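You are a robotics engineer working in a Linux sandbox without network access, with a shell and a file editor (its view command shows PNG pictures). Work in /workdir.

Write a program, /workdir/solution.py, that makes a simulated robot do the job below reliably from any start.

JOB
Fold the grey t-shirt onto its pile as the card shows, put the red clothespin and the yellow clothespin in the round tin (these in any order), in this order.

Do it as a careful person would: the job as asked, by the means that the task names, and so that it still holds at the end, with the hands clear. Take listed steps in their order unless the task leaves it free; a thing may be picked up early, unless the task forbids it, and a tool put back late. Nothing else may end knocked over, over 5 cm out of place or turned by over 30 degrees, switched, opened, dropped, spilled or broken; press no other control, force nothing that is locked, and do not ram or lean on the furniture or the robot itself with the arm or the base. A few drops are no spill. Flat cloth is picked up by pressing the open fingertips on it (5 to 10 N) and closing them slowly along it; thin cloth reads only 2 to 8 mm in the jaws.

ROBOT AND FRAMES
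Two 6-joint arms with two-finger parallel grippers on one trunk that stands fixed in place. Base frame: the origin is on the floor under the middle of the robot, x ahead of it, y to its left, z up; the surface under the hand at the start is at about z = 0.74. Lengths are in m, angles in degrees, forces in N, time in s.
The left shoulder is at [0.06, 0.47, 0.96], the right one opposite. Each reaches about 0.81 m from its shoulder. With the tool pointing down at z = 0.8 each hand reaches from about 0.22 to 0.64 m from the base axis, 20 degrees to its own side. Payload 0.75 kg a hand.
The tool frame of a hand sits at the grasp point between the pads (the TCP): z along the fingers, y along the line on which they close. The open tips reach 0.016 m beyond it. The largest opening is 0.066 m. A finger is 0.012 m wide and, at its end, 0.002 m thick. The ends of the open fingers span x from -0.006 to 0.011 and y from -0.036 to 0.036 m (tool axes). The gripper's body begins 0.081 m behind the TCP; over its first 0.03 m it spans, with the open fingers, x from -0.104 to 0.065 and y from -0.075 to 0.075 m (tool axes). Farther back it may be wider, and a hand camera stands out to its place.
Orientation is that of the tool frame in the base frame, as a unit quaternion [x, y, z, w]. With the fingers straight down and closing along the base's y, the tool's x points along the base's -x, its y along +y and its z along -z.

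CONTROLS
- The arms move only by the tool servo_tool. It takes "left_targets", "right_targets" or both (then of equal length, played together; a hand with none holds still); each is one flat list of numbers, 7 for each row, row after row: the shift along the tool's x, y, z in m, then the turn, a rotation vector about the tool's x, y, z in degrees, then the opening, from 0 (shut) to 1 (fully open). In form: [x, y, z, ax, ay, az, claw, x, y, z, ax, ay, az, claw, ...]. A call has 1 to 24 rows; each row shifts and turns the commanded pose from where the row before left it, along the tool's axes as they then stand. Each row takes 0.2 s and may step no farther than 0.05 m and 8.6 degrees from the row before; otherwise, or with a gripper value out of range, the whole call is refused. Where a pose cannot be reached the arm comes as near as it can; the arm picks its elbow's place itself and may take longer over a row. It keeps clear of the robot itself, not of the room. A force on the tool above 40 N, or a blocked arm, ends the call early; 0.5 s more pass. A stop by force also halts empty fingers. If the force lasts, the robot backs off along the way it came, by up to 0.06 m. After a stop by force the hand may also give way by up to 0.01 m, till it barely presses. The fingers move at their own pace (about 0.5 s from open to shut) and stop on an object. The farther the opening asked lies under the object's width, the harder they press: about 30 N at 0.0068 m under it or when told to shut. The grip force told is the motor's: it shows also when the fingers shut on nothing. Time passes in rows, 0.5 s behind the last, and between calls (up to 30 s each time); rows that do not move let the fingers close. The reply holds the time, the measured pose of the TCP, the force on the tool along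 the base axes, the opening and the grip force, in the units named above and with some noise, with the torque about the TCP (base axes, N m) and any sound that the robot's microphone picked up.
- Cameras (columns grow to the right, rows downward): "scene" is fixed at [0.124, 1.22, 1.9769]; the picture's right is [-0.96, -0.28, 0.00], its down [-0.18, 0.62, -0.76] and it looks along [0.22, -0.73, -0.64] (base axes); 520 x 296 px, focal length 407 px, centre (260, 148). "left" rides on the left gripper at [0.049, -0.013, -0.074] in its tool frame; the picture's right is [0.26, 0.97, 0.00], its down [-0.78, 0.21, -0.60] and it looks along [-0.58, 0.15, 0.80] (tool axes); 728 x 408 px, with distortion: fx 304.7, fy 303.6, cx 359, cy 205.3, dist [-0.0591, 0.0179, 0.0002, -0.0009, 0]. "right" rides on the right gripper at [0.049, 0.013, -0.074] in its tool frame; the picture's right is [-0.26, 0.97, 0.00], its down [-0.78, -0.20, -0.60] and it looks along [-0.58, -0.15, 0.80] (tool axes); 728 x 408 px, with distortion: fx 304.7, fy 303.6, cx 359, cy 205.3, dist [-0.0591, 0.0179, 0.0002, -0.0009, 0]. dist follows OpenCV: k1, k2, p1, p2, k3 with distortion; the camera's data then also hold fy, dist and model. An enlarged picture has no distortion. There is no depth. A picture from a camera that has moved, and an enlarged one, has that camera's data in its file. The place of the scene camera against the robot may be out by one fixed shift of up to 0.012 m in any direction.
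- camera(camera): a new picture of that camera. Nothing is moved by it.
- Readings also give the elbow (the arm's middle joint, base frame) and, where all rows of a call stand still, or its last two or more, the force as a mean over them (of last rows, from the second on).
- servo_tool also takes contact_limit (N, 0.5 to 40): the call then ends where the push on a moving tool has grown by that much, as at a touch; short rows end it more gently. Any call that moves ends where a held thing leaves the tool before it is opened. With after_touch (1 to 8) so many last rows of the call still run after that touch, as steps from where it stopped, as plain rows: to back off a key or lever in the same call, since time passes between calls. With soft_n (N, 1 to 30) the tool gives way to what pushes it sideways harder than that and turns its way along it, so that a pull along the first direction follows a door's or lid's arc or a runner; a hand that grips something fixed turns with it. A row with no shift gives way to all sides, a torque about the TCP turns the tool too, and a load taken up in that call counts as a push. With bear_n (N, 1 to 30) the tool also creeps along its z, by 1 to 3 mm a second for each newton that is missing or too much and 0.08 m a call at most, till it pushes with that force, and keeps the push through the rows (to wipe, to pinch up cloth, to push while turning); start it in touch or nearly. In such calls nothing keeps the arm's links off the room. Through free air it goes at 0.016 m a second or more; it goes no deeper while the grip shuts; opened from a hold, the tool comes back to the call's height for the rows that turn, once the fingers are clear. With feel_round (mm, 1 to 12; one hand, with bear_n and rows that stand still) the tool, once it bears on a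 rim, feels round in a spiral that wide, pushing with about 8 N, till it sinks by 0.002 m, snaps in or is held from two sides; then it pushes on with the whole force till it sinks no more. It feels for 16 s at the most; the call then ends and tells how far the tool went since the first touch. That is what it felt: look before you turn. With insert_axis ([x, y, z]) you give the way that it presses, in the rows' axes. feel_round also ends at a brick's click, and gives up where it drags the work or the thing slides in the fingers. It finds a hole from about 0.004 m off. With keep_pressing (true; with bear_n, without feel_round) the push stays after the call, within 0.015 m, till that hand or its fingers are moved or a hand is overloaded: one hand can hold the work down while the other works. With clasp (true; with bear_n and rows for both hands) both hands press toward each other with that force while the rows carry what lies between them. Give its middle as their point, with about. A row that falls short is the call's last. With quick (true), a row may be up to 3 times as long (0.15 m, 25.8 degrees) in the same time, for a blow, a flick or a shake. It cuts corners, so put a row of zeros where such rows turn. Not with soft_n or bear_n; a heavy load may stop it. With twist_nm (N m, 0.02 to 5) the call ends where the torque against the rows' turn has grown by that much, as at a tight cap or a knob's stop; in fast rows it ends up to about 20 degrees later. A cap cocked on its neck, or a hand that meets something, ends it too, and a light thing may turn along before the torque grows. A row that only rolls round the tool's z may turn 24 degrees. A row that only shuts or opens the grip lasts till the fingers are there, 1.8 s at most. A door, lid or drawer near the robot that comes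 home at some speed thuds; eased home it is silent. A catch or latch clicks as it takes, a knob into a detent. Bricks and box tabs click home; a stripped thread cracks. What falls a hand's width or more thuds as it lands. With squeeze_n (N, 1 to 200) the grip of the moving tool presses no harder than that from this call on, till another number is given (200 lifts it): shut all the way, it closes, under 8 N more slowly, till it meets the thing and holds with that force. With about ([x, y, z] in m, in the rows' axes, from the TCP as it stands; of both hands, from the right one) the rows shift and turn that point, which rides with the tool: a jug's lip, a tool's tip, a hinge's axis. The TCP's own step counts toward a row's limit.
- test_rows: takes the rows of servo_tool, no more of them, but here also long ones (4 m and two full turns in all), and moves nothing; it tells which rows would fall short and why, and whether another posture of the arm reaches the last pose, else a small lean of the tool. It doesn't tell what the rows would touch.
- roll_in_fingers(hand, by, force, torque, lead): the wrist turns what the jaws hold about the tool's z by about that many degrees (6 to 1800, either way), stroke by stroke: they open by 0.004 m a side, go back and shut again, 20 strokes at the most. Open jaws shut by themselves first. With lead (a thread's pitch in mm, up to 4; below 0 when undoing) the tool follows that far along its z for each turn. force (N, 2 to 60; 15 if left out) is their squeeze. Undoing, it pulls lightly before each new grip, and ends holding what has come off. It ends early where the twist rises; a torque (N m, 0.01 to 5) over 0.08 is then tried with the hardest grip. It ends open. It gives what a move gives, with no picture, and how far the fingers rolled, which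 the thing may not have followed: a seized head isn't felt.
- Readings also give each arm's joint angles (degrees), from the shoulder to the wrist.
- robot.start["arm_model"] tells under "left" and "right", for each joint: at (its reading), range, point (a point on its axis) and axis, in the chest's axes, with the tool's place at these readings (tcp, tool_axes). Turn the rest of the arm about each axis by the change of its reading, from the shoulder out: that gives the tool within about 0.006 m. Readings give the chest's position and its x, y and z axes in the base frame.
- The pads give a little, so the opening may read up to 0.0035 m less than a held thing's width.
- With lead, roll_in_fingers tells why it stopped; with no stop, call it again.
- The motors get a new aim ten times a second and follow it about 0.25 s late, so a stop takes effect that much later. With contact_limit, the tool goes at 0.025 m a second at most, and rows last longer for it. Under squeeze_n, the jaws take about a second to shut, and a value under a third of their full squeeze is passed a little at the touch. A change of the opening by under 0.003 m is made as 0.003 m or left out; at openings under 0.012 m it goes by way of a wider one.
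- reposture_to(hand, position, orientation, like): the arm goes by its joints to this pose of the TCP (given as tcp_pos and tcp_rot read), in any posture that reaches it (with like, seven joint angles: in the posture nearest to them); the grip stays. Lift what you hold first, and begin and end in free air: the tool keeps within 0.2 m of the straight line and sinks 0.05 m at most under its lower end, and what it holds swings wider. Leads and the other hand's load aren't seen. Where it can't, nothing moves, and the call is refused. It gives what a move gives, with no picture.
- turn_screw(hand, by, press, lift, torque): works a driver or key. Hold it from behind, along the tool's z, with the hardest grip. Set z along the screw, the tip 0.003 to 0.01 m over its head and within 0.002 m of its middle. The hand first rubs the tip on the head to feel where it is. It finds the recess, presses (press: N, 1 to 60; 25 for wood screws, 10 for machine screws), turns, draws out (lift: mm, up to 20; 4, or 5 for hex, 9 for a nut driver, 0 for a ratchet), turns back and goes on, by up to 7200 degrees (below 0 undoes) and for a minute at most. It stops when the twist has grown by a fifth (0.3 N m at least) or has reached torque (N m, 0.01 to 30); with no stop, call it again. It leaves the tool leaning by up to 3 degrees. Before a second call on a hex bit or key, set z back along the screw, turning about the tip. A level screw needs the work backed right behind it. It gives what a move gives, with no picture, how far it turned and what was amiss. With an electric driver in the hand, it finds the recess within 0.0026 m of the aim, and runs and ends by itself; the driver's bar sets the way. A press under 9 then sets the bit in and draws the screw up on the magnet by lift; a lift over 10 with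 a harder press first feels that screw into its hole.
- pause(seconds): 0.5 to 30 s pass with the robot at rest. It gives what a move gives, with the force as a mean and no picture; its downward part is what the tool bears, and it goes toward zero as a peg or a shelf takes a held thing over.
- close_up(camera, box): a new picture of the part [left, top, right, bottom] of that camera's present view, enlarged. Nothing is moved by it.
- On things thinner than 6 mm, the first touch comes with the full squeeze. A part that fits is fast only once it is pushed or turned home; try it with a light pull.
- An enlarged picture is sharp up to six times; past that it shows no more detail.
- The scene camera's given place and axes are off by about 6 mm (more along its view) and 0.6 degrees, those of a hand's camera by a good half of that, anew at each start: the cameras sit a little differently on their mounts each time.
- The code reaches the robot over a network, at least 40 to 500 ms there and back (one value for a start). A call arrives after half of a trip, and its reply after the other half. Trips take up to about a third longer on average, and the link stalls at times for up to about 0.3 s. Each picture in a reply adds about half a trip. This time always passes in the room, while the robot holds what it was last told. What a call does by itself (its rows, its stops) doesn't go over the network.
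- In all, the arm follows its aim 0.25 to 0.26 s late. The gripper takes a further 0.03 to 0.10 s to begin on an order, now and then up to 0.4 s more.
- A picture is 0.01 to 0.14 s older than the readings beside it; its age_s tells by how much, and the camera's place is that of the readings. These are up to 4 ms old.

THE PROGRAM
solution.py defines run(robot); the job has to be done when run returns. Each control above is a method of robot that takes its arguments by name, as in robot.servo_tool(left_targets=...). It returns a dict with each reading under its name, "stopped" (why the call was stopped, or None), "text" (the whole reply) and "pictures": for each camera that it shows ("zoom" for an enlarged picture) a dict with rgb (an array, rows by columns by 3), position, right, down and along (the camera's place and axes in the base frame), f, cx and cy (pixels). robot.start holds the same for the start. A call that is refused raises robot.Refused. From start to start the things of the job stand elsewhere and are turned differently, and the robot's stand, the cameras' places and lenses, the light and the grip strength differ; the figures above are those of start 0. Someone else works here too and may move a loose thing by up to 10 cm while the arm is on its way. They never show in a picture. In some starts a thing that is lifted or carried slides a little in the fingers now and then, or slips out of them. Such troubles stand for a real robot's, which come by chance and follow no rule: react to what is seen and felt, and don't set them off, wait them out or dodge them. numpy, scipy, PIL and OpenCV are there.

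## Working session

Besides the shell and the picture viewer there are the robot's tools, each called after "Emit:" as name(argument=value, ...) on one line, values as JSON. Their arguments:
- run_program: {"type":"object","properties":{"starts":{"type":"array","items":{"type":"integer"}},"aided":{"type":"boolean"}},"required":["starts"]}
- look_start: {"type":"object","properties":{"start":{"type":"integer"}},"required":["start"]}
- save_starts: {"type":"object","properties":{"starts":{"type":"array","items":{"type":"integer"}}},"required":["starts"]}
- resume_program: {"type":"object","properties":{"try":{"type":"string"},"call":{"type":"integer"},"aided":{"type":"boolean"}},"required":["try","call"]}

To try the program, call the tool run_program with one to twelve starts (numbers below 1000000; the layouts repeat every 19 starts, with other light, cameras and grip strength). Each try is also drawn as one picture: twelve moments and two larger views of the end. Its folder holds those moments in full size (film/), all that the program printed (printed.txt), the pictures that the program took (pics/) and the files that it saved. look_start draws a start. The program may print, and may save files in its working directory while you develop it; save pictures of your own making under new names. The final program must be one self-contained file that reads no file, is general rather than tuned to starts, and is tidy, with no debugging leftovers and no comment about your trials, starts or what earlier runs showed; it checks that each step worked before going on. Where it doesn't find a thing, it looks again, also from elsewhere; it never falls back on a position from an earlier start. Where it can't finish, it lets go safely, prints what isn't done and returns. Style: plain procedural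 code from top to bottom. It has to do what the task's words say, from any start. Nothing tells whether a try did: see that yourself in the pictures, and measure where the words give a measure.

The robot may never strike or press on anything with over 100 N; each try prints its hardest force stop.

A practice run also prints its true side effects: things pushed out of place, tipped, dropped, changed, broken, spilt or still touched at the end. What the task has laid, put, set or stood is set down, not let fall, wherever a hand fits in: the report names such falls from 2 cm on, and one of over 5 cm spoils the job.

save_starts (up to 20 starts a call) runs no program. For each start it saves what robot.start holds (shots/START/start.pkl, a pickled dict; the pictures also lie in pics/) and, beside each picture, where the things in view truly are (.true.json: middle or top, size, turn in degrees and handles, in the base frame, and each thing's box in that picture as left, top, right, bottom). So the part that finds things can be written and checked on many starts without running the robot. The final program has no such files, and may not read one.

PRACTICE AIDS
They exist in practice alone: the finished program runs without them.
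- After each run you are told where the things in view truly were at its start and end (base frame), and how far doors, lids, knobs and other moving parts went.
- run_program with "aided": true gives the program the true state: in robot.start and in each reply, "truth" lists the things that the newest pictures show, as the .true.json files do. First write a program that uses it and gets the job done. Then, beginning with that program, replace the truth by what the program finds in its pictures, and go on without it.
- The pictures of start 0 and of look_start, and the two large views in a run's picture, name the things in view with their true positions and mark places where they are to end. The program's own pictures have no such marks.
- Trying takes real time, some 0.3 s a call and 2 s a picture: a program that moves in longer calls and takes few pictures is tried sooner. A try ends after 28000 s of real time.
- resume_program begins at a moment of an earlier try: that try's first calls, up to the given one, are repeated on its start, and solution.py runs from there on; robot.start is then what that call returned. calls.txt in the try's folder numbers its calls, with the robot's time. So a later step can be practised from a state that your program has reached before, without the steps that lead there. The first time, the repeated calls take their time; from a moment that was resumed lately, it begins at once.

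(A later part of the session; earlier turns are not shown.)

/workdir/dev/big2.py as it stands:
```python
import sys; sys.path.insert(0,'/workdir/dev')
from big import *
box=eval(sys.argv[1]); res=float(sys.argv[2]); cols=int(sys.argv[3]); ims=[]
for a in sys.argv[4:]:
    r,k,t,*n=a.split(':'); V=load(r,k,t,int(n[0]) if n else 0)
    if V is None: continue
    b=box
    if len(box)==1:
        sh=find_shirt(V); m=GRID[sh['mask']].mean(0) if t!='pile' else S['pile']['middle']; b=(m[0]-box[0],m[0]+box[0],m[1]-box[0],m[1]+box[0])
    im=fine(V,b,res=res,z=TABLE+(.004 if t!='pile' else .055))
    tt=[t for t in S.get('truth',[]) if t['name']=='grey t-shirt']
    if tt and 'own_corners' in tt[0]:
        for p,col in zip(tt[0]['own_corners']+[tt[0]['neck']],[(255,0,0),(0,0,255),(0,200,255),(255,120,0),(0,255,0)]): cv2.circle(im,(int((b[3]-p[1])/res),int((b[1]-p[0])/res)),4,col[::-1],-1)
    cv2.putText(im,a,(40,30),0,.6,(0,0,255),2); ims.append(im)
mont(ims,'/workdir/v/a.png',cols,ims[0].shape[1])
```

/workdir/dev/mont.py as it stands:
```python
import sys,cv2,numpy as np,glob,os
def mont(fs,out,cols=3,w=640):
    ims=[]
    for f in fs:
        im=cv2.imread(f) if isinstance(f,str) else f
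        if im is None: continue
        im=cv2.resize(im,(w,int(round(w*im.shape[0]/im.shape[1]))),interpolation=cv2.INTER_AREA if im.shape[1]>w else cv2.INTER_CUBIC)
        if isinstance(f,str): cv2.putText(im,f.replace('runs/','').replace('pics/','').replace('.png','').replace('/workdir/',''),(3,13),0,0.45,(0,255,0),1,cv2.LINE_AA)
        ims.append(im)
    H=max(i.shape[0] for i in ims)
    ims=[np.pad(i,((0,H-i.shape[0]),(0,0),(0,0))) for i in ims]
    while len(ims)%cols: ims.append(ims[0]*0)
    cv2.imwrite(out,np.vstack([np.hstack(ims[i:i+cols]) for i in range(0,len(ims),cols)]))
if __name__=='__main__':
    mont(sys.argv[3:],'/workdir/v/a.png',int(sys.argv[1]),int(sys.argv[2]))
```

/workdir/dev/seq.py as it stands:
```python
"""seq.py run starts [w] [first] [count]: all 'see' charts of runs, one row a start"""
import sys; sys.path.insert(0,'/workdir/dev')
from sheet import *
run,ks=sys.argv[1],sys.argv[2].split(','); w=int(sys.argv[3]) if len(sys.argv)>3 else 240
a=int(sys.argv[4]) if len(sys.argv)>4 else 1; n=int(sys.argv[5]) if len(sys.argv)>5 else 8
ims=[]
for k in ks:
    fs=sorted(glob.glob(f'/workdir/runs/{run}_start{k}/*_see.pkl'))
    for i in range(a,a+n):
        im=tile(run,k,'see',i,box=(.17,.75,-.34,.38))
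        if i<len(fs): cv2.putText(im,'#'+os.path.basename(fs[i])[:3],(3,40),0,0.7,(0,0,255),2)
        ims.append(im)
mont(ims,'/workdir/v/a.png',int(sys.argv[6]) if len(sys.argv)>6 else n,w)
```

Emit:
run_program(starts=[0,1,2,3,4,6,7,8,11,14,15,18], aided=true)

```text
start 0: the program ran to its end; ended at 440 s after 188 calls; force stops 0; side effects: wt tee is still touched; picture: runs/013_start0/film.png
truly, at the start (base frame, m): grey t-shirt middle [0.518, -0.031, 0.766], its own corners (two of the hem, then the upper outer ends) [[0.459, -0.032, 0.746], [0.501, 0.002, 0.742], [0.515, -0.066, 0.741], [0.571, 0.105, 0.747]], the middle of its top edge [0.57, -0.011, 0.742], 20% lying open; red clothespin middle [0.389, 0.09, 0.745], turned 71.0 degrees; tin top [0.56, 0.301, 0.744], turned -118.0 degrees; yellow clothespin middle [0.484, 0.137, 0.745], turned -85.0 degrees; round tin middle [0.56, 0.301, 0.765], turned -118.0 degrees
truly, at the end (base frame, m): grey t-shirt middle [0.406, 0.043, 0.75], its own corners (two of the hem, then the upper outer ends) [[0.37, 0.299, 0.743], [0.451, 0.173, 0.75], [0.37, -0.191, 0.745], [0.593, 0.085, 0.762]], the middle of its top edge [0.439, -0.129, 0.751], 57% lying open; red clothespin middle [0.303, 0.479, 0.745], turned 70.0 degrees; tin top [0.612, 0.469, 0.744], turned -118.0 degrees; yellow clothespin middle [0.411, 0.469, 0.745], turned -84.0 degrees; round tin middle [0.612, 0.469, 0.765], turned -118.0 degrees; folded grey t-shirt middle [0.415, -0.487, 0.75], turned -97.0 degrees; folded grey t-shirt middle [0.418, -0.486, 0.771], turned -95.0 degrees
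[0.015, 0.05, 'mid', 0.75, 0.012, 0, 0, 0.09]
EXC

start 1: the program ran to its end; ended at 477 s after 205 calls; force stops 1, the hardest at 40 N; side effects: wt tee is still touched; picture: runs/013_start1/film.png
truly, at the start (base frame, m): grey t-shirt middle [0.507, -0.268, 0.766], its own corners (two of the hem, then the upper outer ends) [[0.451, -0.288, 0.746], [0.48, -0.243, 0.742], [0.515, -0.303, 0.741], [0.515, -0.123, 0.747]], the middle of its top edge [0.55, -0.233, 0.742], 21% lying open; red clothespin middle [0.358, 0.089, 0.745], turned -84.0 degrees; tin top [0.548, 0.172, 0.744], turned -76.0 degrees; yellow clothespin middle [0.259, 0.157, 0.745], turned 145.0 degrees; round tin middle [0.548, 0.172, 0.765], turned -76.0 degrees
truly, at the end (base frame, m): grey t-shirt middle [0.382, -0.101, 1.151], its own corners (two of the hem, then the upper outer ends) [[0.396, -0.081, 0.894], [0.391, -0.166, 0.919], [0.304, -0.104, 1.157], [0.309, -0.078, 1.126]], the middle of its top edge [0.4, -0.078, 1.314], 9% lying open; red clothespin middle [0.554, -0.455, 0.745], turned -96.0 degrees; tin top [0.323, -0.412, 0.744], turned -77.0 degrees; yellow clothespin middle [0.691, 0.35, 0.745], turned 26.0 degrees
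[0.003, 0.05, 'corner', 0.75, 0.02, 0, 0, 0.05]
EXC

start 2: the program ran to its end; ended at 520 s after 201 calls; force stops 0; side effects: wt tee is still touched; picture: runs/013_start2/film.png
truly, at the start (base frame, m): grey t-shirt middle [0.495, -0.274, 0.766], its own corners (two of the hem, then the upper outer ends) [[0.436, -0.276, 0.746], [0.477, -0.242, 0.742], [0.492, -0.309, 0.741], [0.547, -0.138, 0.747]], the middle of its top edge [0.547, -0.253, 0.742], 21% lying open; red clothespin middle [0.245, 0.158, 0.745], turned -81.0 degrees; tin top [0.387, 0.241, 0.744], turned -25.0 degrees; yellow clothespin middle [0.369, -0.013, 0.745], turned 39.0 degrees; round tin middle [0.387, 0.241, 0.765], turned -25.0 degrees
truly, at the end (base frame, m): grey t-shirt middle [0.395, 0.093, 0.75], its own corners (two of the hem, then the upper outer ends) [[0.544, 0.011, 0.768], [0.274, -0.183, 0.761], [0.589, 0.041, 0.748], [0.377, 0.283, 0.763]], the middle of its top edge [0.449, 0.255, 0.742], 51% lying open; red clothespin middle [0.692, 0.351, 0.745], turned -145.0 degrees; tin top [0.362, -0.409, 0.744], turned -19.0 degrees; yellow clothespin middle [0.558, -0.432, 0.745], turned 39.0 degrees; round tin middle [0.362, -0.409, 0.765], turned -19.0 degrees; mug middle [0.83, 0.29, 0.787], turned -90.0 degrees
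[0.015, 0.05, 'mid', 1.0, 0.025, 0, 0, 0.09]
EXC

start 3: the program ran to its end; ended at 606 s after 267 calls; force stops 0; side effects: none; picture: runs/013_start3/film.png
truly, at the start (base frame, m): grey t-shirt middle [0.562, -0.346, 0.766], its own corners (two of the hem, then the upper outer ends) [[0.503, -0.352, 0.746], [0.542, -0.315, 0.742], [0.562, -0.381, 0.741], [0.604, -0.206, 0.747]], the middle of its top edge [0.612, -0.321, 0.742], 20% lying open; red clothespin middle [0.37, -0.082, 0.745], turned 146.0 degrees; tin top [0.524, -0.007, 0.744], turned -113.0 degrees; yellow clothespin middle [0.512, 0.132, 0.745], turned 173.0 degrees; round tin middle [0.524, -0.007, 0.765], turned -113.0 degrees
truly, at the end (base frame, m): grey t-shirt middle [0.472, -0.588, 0.803], its own corners (two of the hem, then the upper outer ends) [[0.497, -0.542, 0.783], [0.549, -0.618, 0.783], [0.523, -0.523, 0.81], [0.539, -0.559, 0.778]], the middle of its top edge [0.565, -0.563, 0.771], 23% lying open; red clothespin middle [0.514, -0.016, 0.749], turned 57.0 degrees; tin top [0.516, -0.011, 0.744], turned -107.0 degrees; yellow clothespin middle [0.516, -0.013, 0.76], turned 68.0 degrees; round tin middle [0.516, -0.011, 0.765], turned -107.0 degrees
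[0.003, 0.05, 'mid', 0.75, 0.02, 50, 30, 0.09]

start 4: the program ran to its end; ended at 518 s after 221 calls; force stops 1, the hardest at 40 N; side effects: wt tee on the floor; picture: runs/013_start4/film.png
truly, at the start (base frame, m): grey t-shirt middle [0.553, -0.329, 0.766], its own corners (two of the hem, then the upper outer ends) [[0.497, -0.352, 0.746], [0.524, -0.305, 0.742], [0.562, -0.363, 0.741], [0.552, -0.183, 0.747]], the middle of its top edge [0.593, -0.291, 0.742], 20% lying open; red clothespin middle [0.349, 0.113, 0.745], turned 78.0 degrees; tin top [0.525, 0.018, 0.744], turned -124.0 degrees; yellow clothespin middle [0.42, -0.115, 0.745], turned -172.0 degrees; round tin middle [0.525, 0.018, 0.765], turned -124.0 degrees
truly, at the end (base frame, m): grey t-shirt middle [0.436, 0.403, 0.015], its own corners (two of the hem, then the upper outer ends) [[0.449, 0.523, 0.002], [0.693, 0.366, 0.014], [0.569, 0.388, 0.001], [0.211, 0.546, 0.002]], the middle of its top edge [0.406, 0.354, 0.002], 39% lying open; red clothespin middle [0.516, -0.002, 0.749], turned 62.0 degrees; tin top [0.52, 0.008, 0.744], turned -121.0 degrees; yellow clothespin middle [0.537, -0.009, 0.749], turned -129.0 degrees; round tin middle [0.52, 0.008, 0.765], turned -121.0 degrees; folded grey t-shirt middle [0.408, -0.713, 0.771], turned -83.0 degrees; folded grey t-shirt middle [0.409, -0.704, 0.75], turned -85.0 degrees
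[0.015, 0.05, 'corner', 1.0, 0.025, 0, 0, 0.09]
The shirt is not folded onto its pile.

start 6: the program ran to its end; ended at 531 s after 233 calls; force stops 0; side effects: none; picture: runs/013_start6/film.png
truly, at the start (base frame, m): grey t-shirt middle [0.471, -0.2, 0.766], its own corners (two of the hem, then the upper outer ends) [[0.419, -0.229, 0.746], [0.441, -0.18, 0.742], [0.485, -0.233, 0.741], [0.455, -0.055, 0.747]], the middle of its top edge [0.508, -0.158, 0.742], 20% lying open; red clothespin middle [0.265, 0.316, 0.745], turned -11.0 degrees; tin top [0.456, 0.117, 0.744], turned -61.0 degrees; yellow clothespin middle [0.334, 0.075, 0.745], turned 91.0 degrees; round tin middle [0.456, 0.117, 0.765], turned -61.0 degrees; folded grey t-shirt middle [0.419, -0.459, 0.771], turned -86.0 degrees; folded grey t-shirt middle [0.418, -0.453, 0.75], turned -89.0 degrees
truly, at the end (base frame, m): grey t-shirt middle [0.389, -0.458, 0.797], its own corners (two of the hem, then the upper outer ends) [[0.512, -0.46, 0.799], [0.502, -0.535, 0.791], [0.432, -0.412, 0.804], [0.404, -0.504, 0.796]], the middle of its top edge [0.517, -0.459, 0.801], 25% lying open; red clothespin middle [0.461, 0.114, 0.749], turned -12.0 degrees; tin top [0.458, 0.111, 0.744], turned -55.0 degrees; yellow clothespin middle [0.461, 0.1, 0.759], turned 94.0 degrees; round tin middle [0.458, 0.111, 0.765], turned -55.0 degrees; folded grey t-shirt middle [0.419, -0.459, 0.771], turned -86.0 degrees; folded grey t-shirt middle [0.418, -0.453, 0.75], turned -89.0 degrees
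[0.003, 0.05, 'mid', 1.0, 0.03, 50, 30, 0.05]

start 7: the program ran to its end; ended at 541 s after 227 calls; force stops 0; side effects: none; picture: runs/013_start7/film.png
truly, at the start (base frame, m): grey t-shirt middle [0.521, -0.232, 0.766], its own corners (two of the hem, then the upper outer ends) [[0.463, -0.248, 0.746], [0.495, -0.205, 0.742], [0.526, -0.266, 0.741], [0.537, -0.087, 0.747]], the middle of its top edge [0.565, -0.199, 0.742], 21% lying open; red clothespin middle [0.525, 0.098, 0.745], turned 32.0 degrees; tin top [0.527, -0.009, 0.744], turned -79.0 degrees; yellow clothespin middle [0.39, 0.082, 0.745], turned 57.0 degrees; round tin middle [0.527, -0.009, 0.765], turned -79.0 degrees
truly, at the end (base frame, m): grey t-shirt middle [0.449, -0.591, 0.805], its own corners (two of the hem, then the upper outer ends) [[0.533, -0.543, 0.784], [0.54, -0.63, 0.797], [0.465, -0.544, 0.822], [0.464, -0.599, 0.788]], the middle of its top edge [0.561, -0.594, 0.797], 23% lying open; red clothespin middle [0.596, -0.391, 0.745], turned 32.0 degrees; tin top [0.364, -0.382, 0.744], turned -72.0 degrees; yellow clothespin middle [0.285, -0.812, 0.745], turned 68.0 degrees
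[0.015, 0.05, 'mid', 0.75, 0.02, 0, 30, 0.05]
EXC

start 8: the program ran to its end; ended at 508 s after 211 calls; force stops 0; side effects: wt tee is still touched; picture: runs/013_start8/film.png
truly, at the start (base frame, m): grey t-shirt middle [0.418, -0.226, 0.766], its own corners (two of the hem, then the upper outer ends) [[0.362, -0.248, 0.746], [0.389, -0.202, 0.742], [0.427, -0.26, 0.741], [0.418, -0.08, 0.747]], the middle of its top edge [0.458, -0.189, 0.742], 20% lying open; red clothespin middle [0.341, 0.11, 0.745], turned 111.0 degrees; tin top [0.547, 0.176, 0.744], turned 56.0 degrees; yellow clothespin middle [0.283, 0.031, 0.745], turned 107.0 degrees; round tin middle [0.547, 0.176, 0.765], turned 56.0 degrees
truly, at the end (base frame, m): grey t-shirt middle [0.349, 0.015, 0.761], its own corners (two of the hem, then the upper outer ends) [[0.379, 0.031, 0.791], [0.324, 0.295, 0.753], [0.365, -0.034, 0.769], [0.357, -0.189, 0.741]], the middle of its top edge [0.333, -0.103, 0.757], 29% lying open; red clothespin middle [0.279, -0.356, 0.745], turned 100.0 degrees; tin top [0.712, 0.338, 0.744], turned 60.0 degrees; round tin middle [0.712, 0.338, 0.765], turned 60.0 degrees; folded grey t-shirt middle [0.392, -0.554, 0.75], turned -90.0 degrees; folded grey t-shirt middle [0.395, -0.558, 0.771], turned -88.0 degrees
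[0.003, 0.05, 'corner', 0.75, 0.012, 0, 0, 0.025]
EXC

start 11: the program ran to its end; ended at 517 s after 214 calls; force stops 2, the hardest at 42 N; side effects: wt tee is still touched; picture: runs/013_start11/film.png
truly, at the start (base frame, m): grey t-shirt middle [0.633, -0.266, 0.766], its own corners (two of the hem, then the upper outer ends) [[0.584, -0.3, 0.746], [0.6, -0.249, 0.742], [0.65, -0.297, 0.741], [0.602, -0.123, 0.747]], the middle of its top edge [0.665, -0.22, 0.742], 20% lying open; red clothespin middle [0.403, 0.067, 0.745], turned 99.0 degrees; yellow clothespin middle [0.305, 0.034, 0.745], turned -60.0 degrees; folded grey t-shirt middle [0.492, -0.518, 0.771], turned -72.0 degrees; folded grey t-shirt middle [0.49, -0.509, 0.75], turned -75.0 degrees; round tin middle [0.675, 0.164, 0.765], turned -56.0 degrees
truly, at the end (base frame, m): grey t-shirt middle [0.415, -0.014, 0.755], its own corners (two of the hem, then the upper outer ends) [[0.463, 0.117, 0.755], [0.344, 0.073, 0.762], [0.448, 0.014, 0.752], [0.417, -0.042, 0.758]], the middle of its top edge [0.412, 0.107, 0.742], 25% lying open; red clothespin middle [0.336, -0.352, 0.745], turned 88.0 degrees; tin top [0.735, 0.326, 0.744], turned -56.0 degrees; yellow clothespin middle [0.328, -0.741, 0.745], turned -60.0 degrees; folded grey t-shirt middle [0.49, -0.509, 0.75], turned -75.0 degrees; folded grey t-shirt middle [0.492, -0.518, 0.771], turned -72.0 degrees
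[0.015, 0.05, 'mid', 1.0, 0.02, 0, 30, 0.09]
EXC

start 14: the program ran to its end; ended at 440 s after 184 calls; force stops 1, the hardest at 40 N; side effects: wt tee is still touched; picture: runs/013_start14/film.png
truly, at the start (base frame, m): grey t-shirt middle [0.493, -0.238, 0.766], its own corners (two of the hem, then the upper outer ends) [[0.441, -0.265, 0.746], [0.463, -0.216, 0.742], [0.506, -0.27, 0.741], [0.479, -0.092, 0.747]], the middle of its top edge [0.53, -0.196, 0.742], 20% lying open; red clothespin middle [0.516, -0.043, 0.745], turned -165.0 degrees; tin top [0.666, 0.17, 0.744], turned -109.0 degrees; yellow clothespin middle [0.482, 0.118, 0.745], turned 2.0 degrees; folded grey t-shirt middle [0.464, -0.576, 0.771], turned -84.0 degrees; folded grey t-shirt middle [0.465, -0.569, 0.75], turned -87.0 degrees; round tin middle [0.666, 0.17, 0.765], turned -109.0 degrees
truly, at the end (base frame, m): grey t-shirt middle [0.447, -0.027, 0.908], its own corners (two of the hem, then the upper outer ends) [[0.363, 0.009, 0.763], [0.479, -0.063, 0.753], [0.362, -0.029, 0.741], [0.507, -0.003, 1.104]], the middle of its top edge [0.408, -0.084, 1.003], 12% lying open; red clothespin middle [0.614, -0.359, 0.745], turned -176.0 degrees; tin top [0.746, 0.329, 0.744], turned -113.0 degrees; yellow clothespin middle [0.648, 0.348, 0.745], turned 2.0 degrees
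[0.003, 0.05, 'mid', 0.75, 0.012, 50, 30, 0.025]
EXC

start 15: the program ran to its end; ended at 458 s after 171 calls; force stops 1, the hardest at 40 N; side effects: wt tee is still touched; picture: runs/013_start15/film.png
truly, at the start (base frame, m): grey t-shirt middle [0.487, -0.145, 0.766], its own corners (two of the hem, then the upper outer ends) [[0.446, -0.188, 0.746], [0.452, -0.134, 0.742], [0.51, -0.171, 0.741], [0.428, -0.011, 0.747]], the middle of its top edge [0.509, -0.094, 0.742], 20% lying open; red clothespin middle [0.473, 0.084, 0.745], turned -177.0 degrees; tin top [0.494, 0.266, 0.744], turned -67.0 degrees; yellow clothespin middle [0.316, 0.286, 0.745], turned -157.0 degrees; round tin middle [0.494, 0.266, 0.765], turned -67.0 degrees
truly, at the end (base frame, m): grey t-shirt middle [0.365, -0.081, 1.115], its own corners (two of the hem, then the upper outer ends) [[0.353, -0.145, 1.168], [0.403, -0.156, 1.294], [0.353, -0.134, 0.982], [0.292, -0.042, 0.914]], the middle of its top edge [0.324, -0.066, 0.943], 11% lying open; red clothespin middle [0.491, 0.446, 0.745], turned -177.0 degrees; tin top [0.659, 0.423, 0.744], turned -68.0 degrees; yellow clothespin middle [0.382, 0.443, 0.745], turned -158.0 degrees
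[0.015, 0.05, 'corner', 0.75, 0.025, 0, 30, 0.05]
EXC

start 18: the program ran to its end; ended at 493 s after 199 calls; force stops 0; side effects: wt tee is still touched; picture: runs/013_start18/film.png
truly, at the start (base frame, m): grey t-shirt middle [0.493, -0.131, 0.766], its own corners (two of the hem, then the upper outer ends) [[0.446, -0.168, 0.746], [0.459, -0.116, 0.742], [0.511, -0.16, 0.741], [0.451, 0.009, 0.747]], the middle of its top edge [0.521, -0.083, 0.742], 20% lying open; red clothespin middle [0.358, 0.235, 0.745], turned 57.0 degrees; tin top [0.57, 0.186, 0.744], turned -69.0 degrees; yellow clothespin middle [0.416, 0.139, 0.745], turned -12.0 degrees; round tin middle [0.57, 0.186, 0.765], turned -69.0 degrees
truly, at the end (base frame, m): grey t-shirt middle [0.359, 0.295, 0.813], its own corners (two of the hem, then the upper outer ends) [[0.43, 0.352, 0.741], [0.332, 0.189, 0.742], [0.391, 0.136, 0.751], [0.412, 0.396, 1.027]], the middle of its top edge [0.391, 0.361, 0.784], 24% lying open; red clothespin middle [0.471, 0.446, 0.745], turned 57.0 degrees; tin top [0.662, 0.424, 0.744], turned -69.0 degrees; yellow clothespin middle [0.36, 0.448, 0.745], turned -12.0 degrees; round tin middle [0.662, 0.424, 0.765], turned -69.0 degrees
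[0.003, 0.05, 'mid', 1.0, 0.035, 0, 0, 0.05]
EXC
```

```bash
cd /workdir; python dev/seq.py 013 0,1,2,3,4,6 200 1 10
```

```text
(no output)
```

View /workdir/v/a.png

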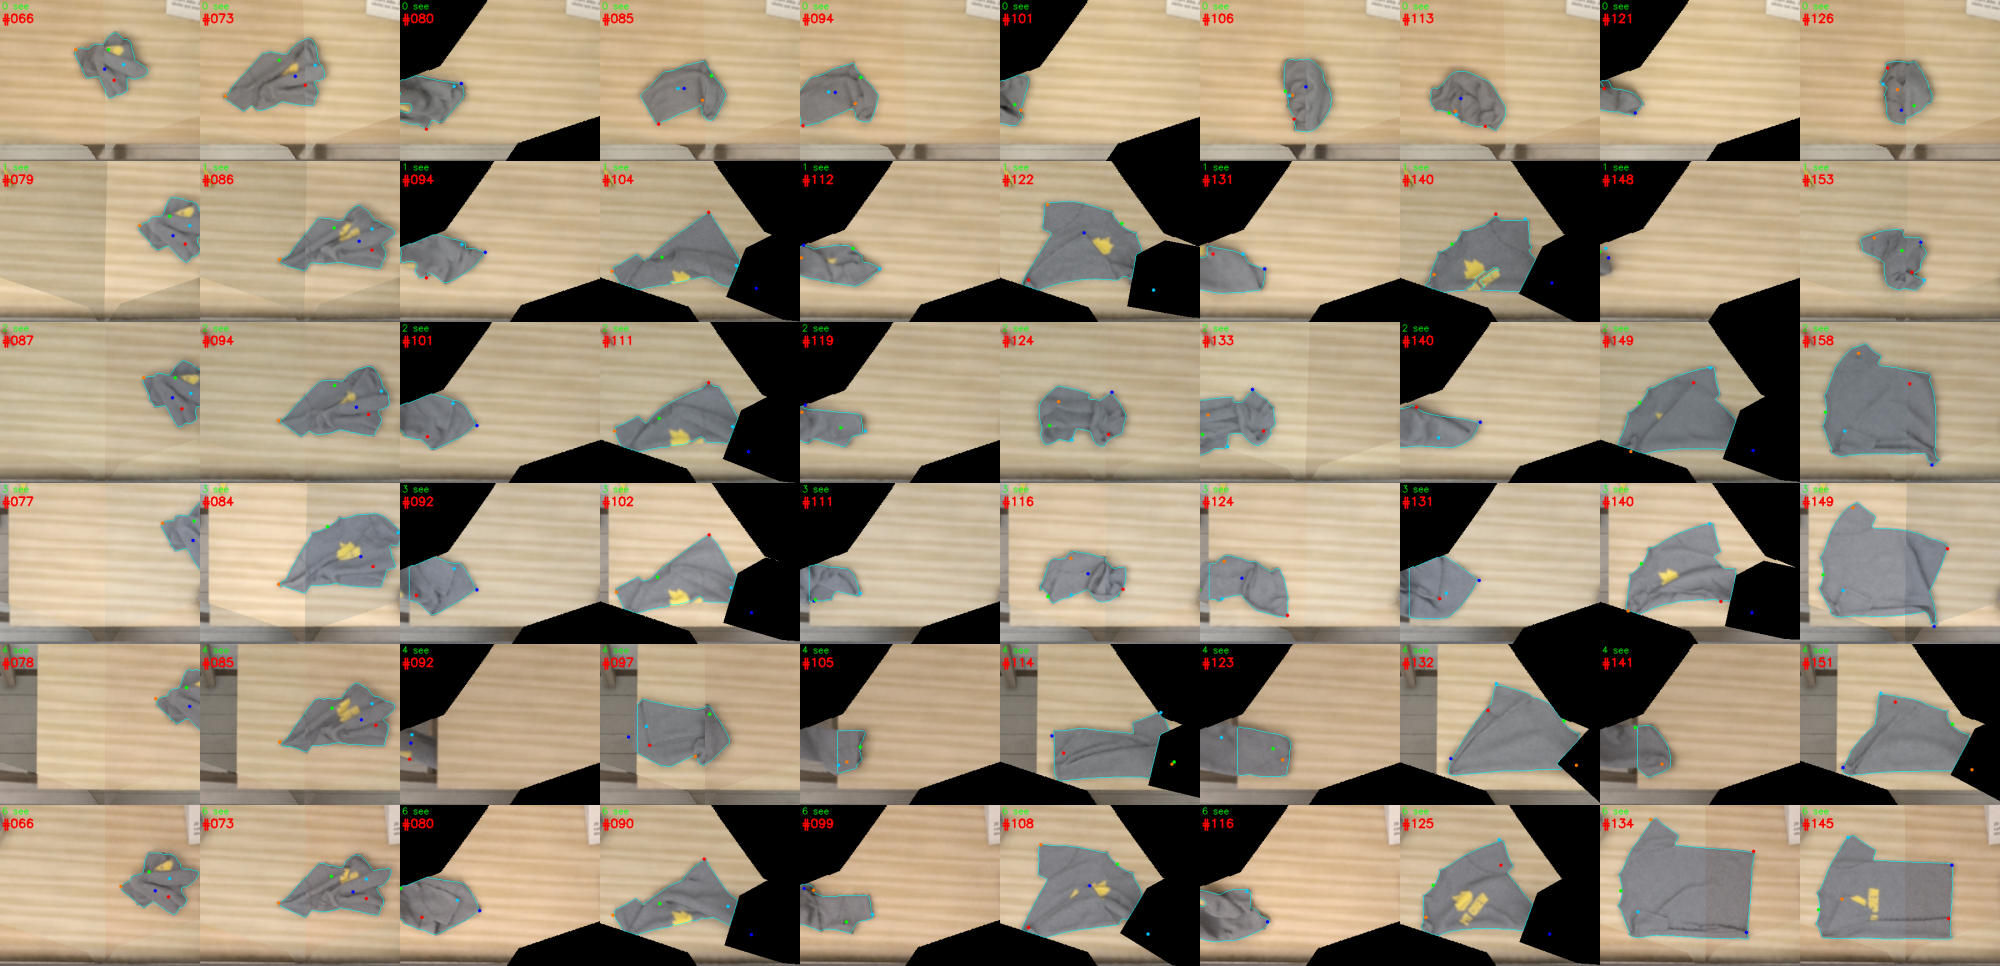

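```bash
cd /workdir; python dev/seq.py 013 7,8,11,14,15,18 200 1 10
```

```text
(no output)
```

View /workdir/v/a.png

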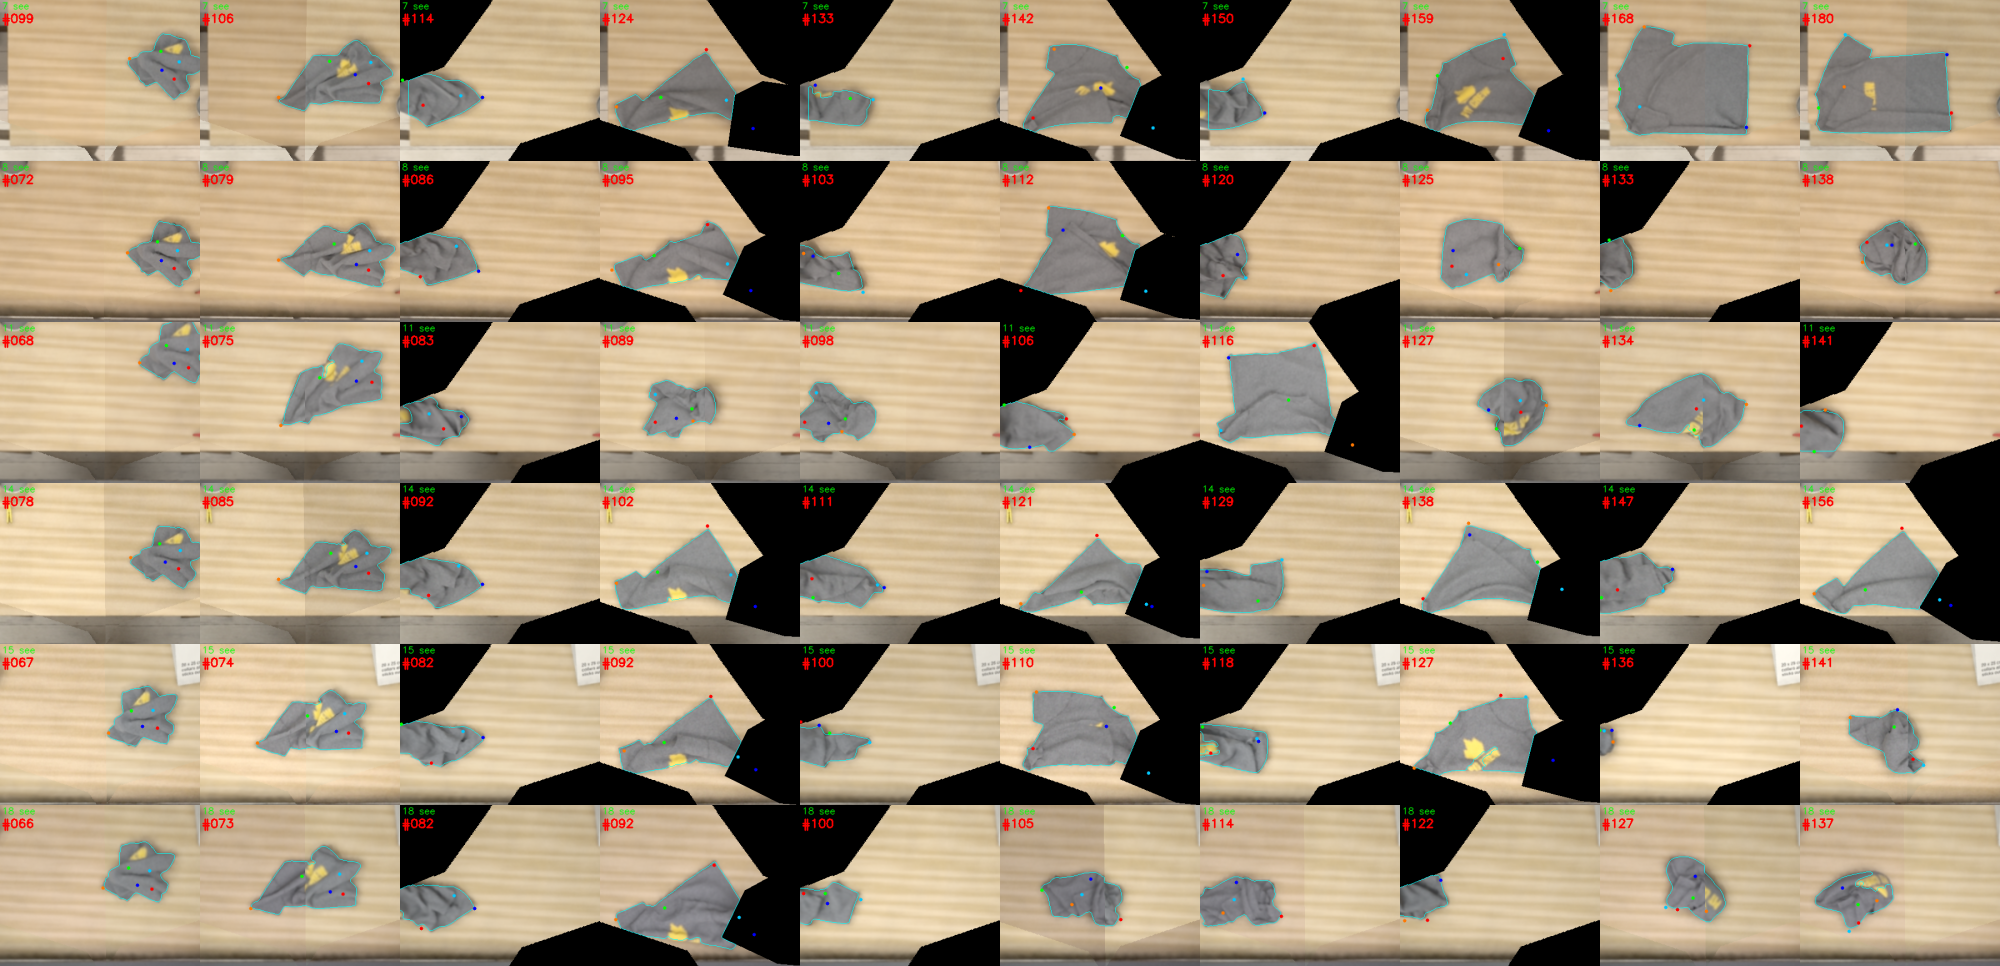

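```bash
cd /workdir; for k in 3 6 7; do ls runs/013_start$k | grep -E 'pkl|jpg' | tail -16 | tr '\n' ' '; echo; done; for k in 3 6 7; do echo == $k; grep -vE ' see \{' runs/013_start$k/notes.txt | awk '/> near_fold/{f=1} f' | head -40 | cut -c1-260; done
```

```text
161_flat.jpg 167_hang.jpg 169_release.jpg 173_see.pkl 174_flat.jpg 179_release.jpg 184_see.pkl 185_flat.jpg 190_release.jpg 194_see.pkl 195_flat.jpg 200_hang.jpg 202_release.jpg 210_pile.pkl 211_pile.jpg log.pkl 
146_flat.jpg 151_hang.jpg 153_release.jpg 157_see.pkl 158_flat.jpg 162_release.jpg 167_see.pkl 168_flat.jpg 172_release.jpg 176_see.pkl 177_flat.jpg 182_hang.jpg 184_release.jpg 192_pile.pkl 193_pile.jpg log.pkl 
175_release.jpg 180_see.pkl 181_flat.jpg 187_hang.jpg 189_release.jpg 194_see.pkl 195_flat.jpg 199_release.jpg 204_see.pkl 205_flat.jpg 210_release.jpg 214_see.pkl 215_flat.jpg 220_hang.jpg 222_release.jpg log.pkl 
== 3
#174 t=388 real=3274 > near_fold
#174 t=388 real=3274 near fold [-0.0942 -0.1047] 0.0015127382568343422
#174 t=388 real=3274 < near_fold [[ 0.2698 -0.1586]
 [ 0.2751  0.2915]]
#174 t=388 real=3274 > fold_far_side
#177 t=410 real=3443 pinch (0.6, 6.0, 0.0) real 169 [('left', array([0.6111, 0.1985]), 54, 'lean', 8, 'op', 0.0032, 22.7, 'tips', array([0.6088, 0.1987, 0.7652])), ('right', array([ 0.522, -0.15 ]), 179, 'lean', 1, 'op', 0.0032, 23.2, 'tips', array([ 0.5175, -
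#179 t=413 real=3501 release at [array([0.3604, 0.2009, 0.7657]), array([ 0.4355, -0.1501,  0.7543])] [0.003, 0.0032]
#180 t=415 real=3522 < fold_far_side True
#185 t=423 real=3537 > fold_hem
#185 t=423 real=3537 > box_of
#185 t=423 real=3537 < box_of {'middle': array([0.371, 0.076]), 'up': array([0., 1.]), 'length': np.float64(0.48), 'width': np.float64(0.18999999999999995), 'full': np.float64(0.9675441052530087)}
#187 t=432 real=3582 STOP servo_tool stopped in row 8 (right hand): the held thing left the tool; the commanded pose is now the measured one t: 431.8 left_tcp_pos: [0.3088, -0.1423, 0.7634] left_tcp_rot: [0.487, 0.841, -0.11, 0.209] left_force: [4.4, -9.6, 0.4
#188 t=435 real=3628 pinch (0.6, 6.0, 0.0) real 90 [('left', array([ 0.3  , -0.148]), 30, 'lean', 27, 'op', 0.0046, 22.9, 'tips', array([ 0.3016, -0.1446,  0.7562])), ('right', array([ 0.444, -0.149]), 90, 'lean', 2, 'op', 0.0043, 22.6, 'tips', array([ 0.4417,
#190 t=440 real=3700 release at [array([0.3019, 0.0717, 0.7764]), array([0.445 , 0.0791, 0.7711])] [0.0041, 0.0043]
#191 t=443 real=3731 < fold_hem True
#195 t=446 real=3740 > put_on_pile
#195 t=446 real=3740 > box_of
#195 t=446 real=3740 < box_of {'middle': array([0.371, 0.013]), 'up': array([0., 1.]), 'length': np.float64(0.246), 'width': np.float64(0.20599999999999996), 'full': np.float64(0.9124634673071552)}
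#197 t=460 real=3892 pinch (0.75, 6.0, 0.003) real 152 [('right', array([ 0.371, -0.091]), 90, 'lean', 1, 'op', 0.0038, 23.1, 'tips', array([ 0.3672, -0.0963,  0.7621]))]
#202 t=471 real=4006 release at [array([ 0.3796, -0.6346,  0.8693])] [0.0035]
#203 t=473 real=4029 < put_on_pile True
#210 t=489 real=4050 pile {'centre': [0.472, -0.588, 0.803], 'corners': [[0.388, -0.702, 0.787], [0.607, -0.632, 0.784], [0.551, -0.475, 0.756], [0.358, -0.558, 0.793]], 'top_z': 0.84, 'own_corners': [[0.497, -0.542, 0.783], [0.549, -0.618, 0.783], [0.523, -0.
#211 t=489 real=4051 < fold_shirt True
#211 t=489 real=4051 > bring
#222 t=514 real=4106 < bring True
#222 t=514 real=4106 > put_in_tin
#236 t=546 real=4197 > is_in_tin
#238 t=551 real=4205 < is_in_tin True
#238 t=551 real=4205 < put_in_tin True
#238 t=551 real=4205 > put_in_tin
#241 t=556 real=4219 > bring
#251 t=574 real=4271 < bring True
#265 t=601 real=4317 > is_in_tin
#267 t=606 real=4331 < is_in_tin True
#267 t=606 real=4331 < put_in_tin True
== 6
#158 t=369 real=3230 > near_fold
#158 t=369 real=3230 near fold [-0.1016 -0.1147] 0.0032614012281212247
#158 t=369 real=3230 < near_fold [[ 0.2705 -0.1623]
 [ 0.273   0.2879]]
#158 t=369 real=3230 > fold_far_side
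#160 t=380 real=3296 pinch (0.6, 6.0, 0.0) real 66 [('left', array([0.6196, 0.1963]), 55, 'lean', 11, 'op', 0.0031, 24.9, 'tips', array([0.6117, 0.1946, 0.7578])), ('right', array([ 0.5307, -0.1568]), 180, 'lean', 2, 'op', 0.0027, 25.0, 'tips', array([ 0.5235,
#162 t=384 real=3366 release at [array([0.3462, 0.1938, 0.7646]), array([ 0.4269, -0.1543,  0.7533])] [0.0031, 0.0027]
#163 t=386 real=3393 < fold_far_side True
#168 t=394 real=3413 > fold_hem
#168 t=394 real=3413 > box_of
#168 t=394 real=3413 < box_of {'middle': array([0.3749, 0.0698]), 'up': array([-0.0104,  0.9999]), 'length': np.float64(0.48515530069772866), 'width': np.float64(0.1944766096395782), 'full': np.float64(0.9520583674413463)}
#170 t=409 real=3520 pinch (0.6, 6.0, 0.0) real 107 [('left', array([ 0.3029, -0.1549]), 21, 'lean', 23, 'op', 0.0062, 5.9, 'tips', array([ 0.301 , -0.151 ,  0.7632])), ('right', array([ 0.4502, -0.1544]), 91, 'lean', 2, 'op', 0.0062, 7.1, 'tips', array([ 0.44
#172 t=414 real=3608 release at [array([0.3047, 0.0726, 0.776 ]), array([0.4419, 0.0914, 0.7714])] [0.0047, 0.0062]
#173 t=417 real=3634 < fold_hem True
#177 t=420 real=3649 > put_on_pile
#177 t=420 real=3649 > box_of
#177 t=420 real=3649 < box_of {'middle': array([0.3574, 0.0217]), 'up': array([-0.0298,  0.9996]), 'length': np.float64(0.24335428667814601), 'width': np.float64(0.22005123934015441), 'full': np.float64(0.8649044934887608)}
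#179 t=430 real=3740 pinch (1.0, 6.0, 0.003) real 91 [('right', array([ 0.3601, -0.0683]), 92, 'lean', 1, 'op', 0.0086, 21.9, 'tips', array([ 0.3538, -0.0692,  0.7589]))]
#184 t=440 real=3973 release at [array([ 0.3328, -0.457 ,  0.8343])] [0.0078]
#185 t=443 real=4021 < put_on_pile True
#192 t=459 real=4085 pile {'centre': [0.389, -0.458, 0.797], 'corners': [[0.502, -0.544, 0.795], [0.531, -0.408, 0.782], [0.297, -0.353, 0.798], [0.281, -0.545, 0.795]], 'top_z': 0.828, 'own_corners': [[0.512, -0.46, 0.799], [0.502, -0.535, 0.791], [0.432, -0.
#193 t=459 real=4087 < fold_shirt True
#193 t=459 real=4087 > bring
#203 t=477 real=4123 < bring True
#203 t=477 real=4123 > put_in_tin
#216 t=502 real=4185 > is_in_tin
#218 t=504 real=4190 < is_in_tin True
#218 t=504 real=4190 < put_in_tin True
#218 t=504 real=4190 > put_in_tin
#231 t=528 real=4242 > is_in_tin
#233 t=531 real=4246 < is_in_tin True
#233 t=531 real=4246 < put_in_tin True
== 7
#195 t=449 real=3440 > near_fold
#195 t=449 real=3440 near fold [-0.1241 -0.0881] 0.0019348497580347398
#195 t=449 real=3440 < near_fold [[ 0.2683 -0.1741]
 [ 0.2728  0.2773]]
#195 t=449 real=3440 > fold_far_side
#197 t=464 real=3561 pinch (0.6, 6.0, 0.0) real 122 [('left', array([0.6054, 0.2011]), 54, 'lean', 9, 'op', 0.0031, 32.8, 'tips', array([0.6047, 0.2016, 0.7688])), ('right', array([ 0.5428, -0.1395]), 179, 'lean', 0, 'op', 0.0031, 33.2, 'tips', array([ 0.5418,
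#199 t=468 real=3619 release at [array([0.3731, 0.2021, 0.7649]), array([ 0.4238, -0.1395,  0.7528])] [0.0031, 0.0031]
#200 t=470 real=3642 < fold_far_side True
#205 t=477 real=3659 > fold_hem
#205 t=477 real=3659 > box_of
#205 t=477 real=3659 < box_of {'middle': array([0.38 , 0.076]), 'up': array([0., 1.]), 'length': np.float64(0.48), 'width': np.float64(0.20799999999999996), 'full': np.float64(0.9260015466624933)}
#207 t=491 real=3740 STOP servo_tool stopped in row 9 (left hand): the held thing left the tool; the commanded pose is now the measured one t: 491.3 left_tcp_pos: [0.3072, -0.1465, 0.767] left_tcp_rot: [0.437, 0.863, -0.109, 0.227] left_force: [3.9, -11.5, 0.5
#208 t=493 real=3757 pinch (0.6, 6.0, 0.0) real 98 [('left', array([ 0.302, -0.144]), 40, 'lean', 27, 'op', 0.0032, 33.0, 'tips', array([ 0.3039, -0.141 ,  0.7554])), ('right', array([ 0.4527, -0.145 ]), 90, 'lean', 2, 'op', 0.004, 33.1, 'tips', array([ 0.4502
#210 t=498 real=3842 release at [array([0.3042, 0.0704, 0.7768]), array([0.4544, 0.0785, 0.7686])] [0.0026, 0.004]
#211 t=504 real=3923 < fold_hem True
#215 t=508 real=3936 > put_on_pile
#215 t=508 real=3936 > box_of
#215 t=508 real=3936 < box_of {'middle': array([0.368, 0.002]), 'up': array([0., 1.]), 'length': np.float64(0.22399999999999998), 'width': np.float64(0.22399999999999998), 'full': np.float64(0.8975608895760824)}
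#217 t=517 real=3997 pinch (0.75, 6.0, 0.003) real 61 [('right', array([ 0.368, -0.09 ]), 90, 'lean', 2, 'op', 0.0052, 32.6, 'tips', array([ 0.3642, -0.0961,  0.7594]))]
#222 t=528 real=4304 release at [array([ 0.3667, -0.6096,  0.8323])] [0.0049]
#223 t=531 real=4363 < put_on_pile True
#227 t=541 real=4401 Traceback (most recent call last):
  File "solution.py", line 1436, in run
    variant(startno()); _run(robot)
                        ~~~~^^^^^^^
  File "solution.py", line 1318, in run
    if not fold_shirt():
           ~~~~~~~~~~^^
  File "solution.py", line 1394, in g
    r = f(*a, **k)
  File "solution.py", line 1290, in fold_shirt
    if finish_folding(shirt, fit, near_edge):
       ~~~~~~~~~~~~~~^^^^^^^^^^^^^^^^^^^^^^^
  File "solution.py", line 1306, in finish_folding
    return shirt is not None and put_on_pile(shirt)
                                 ~~~~~~~~~~~^^^^^^^
  File "solution.py", line 1396, in g
    if after: after()
              ~~~~~^^
  File "solution.py", line 1421, in see_pile
```

```bash
cd /workdir; python dev/big2.py "(0.2,0.68,-0.24,0.38)" 0.0012 3 013:3:see:-3 013:3:see:-2 013:3:see:-1 013:6:see:-3 013:6:see:-2 013:6:see:-1 013:7:see:-3 013:7:see:-2 013:7:see:-1; cp v/a.png v/b.png; R=runs/013_start; python dev/mont.py 3 600 ${R}3/200_hang.jpg ${R}3/202_release.jpg ${R}3/211_pile.jpg ${R}6/182_hang.jpg ${R}6/184_release.jpg ${R}6/193_pile.jpg ${R}7/220_hang.jpg ${R}7/222_release.jpg ${R}6/172_release.jpg
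```

```text
(no output)
```

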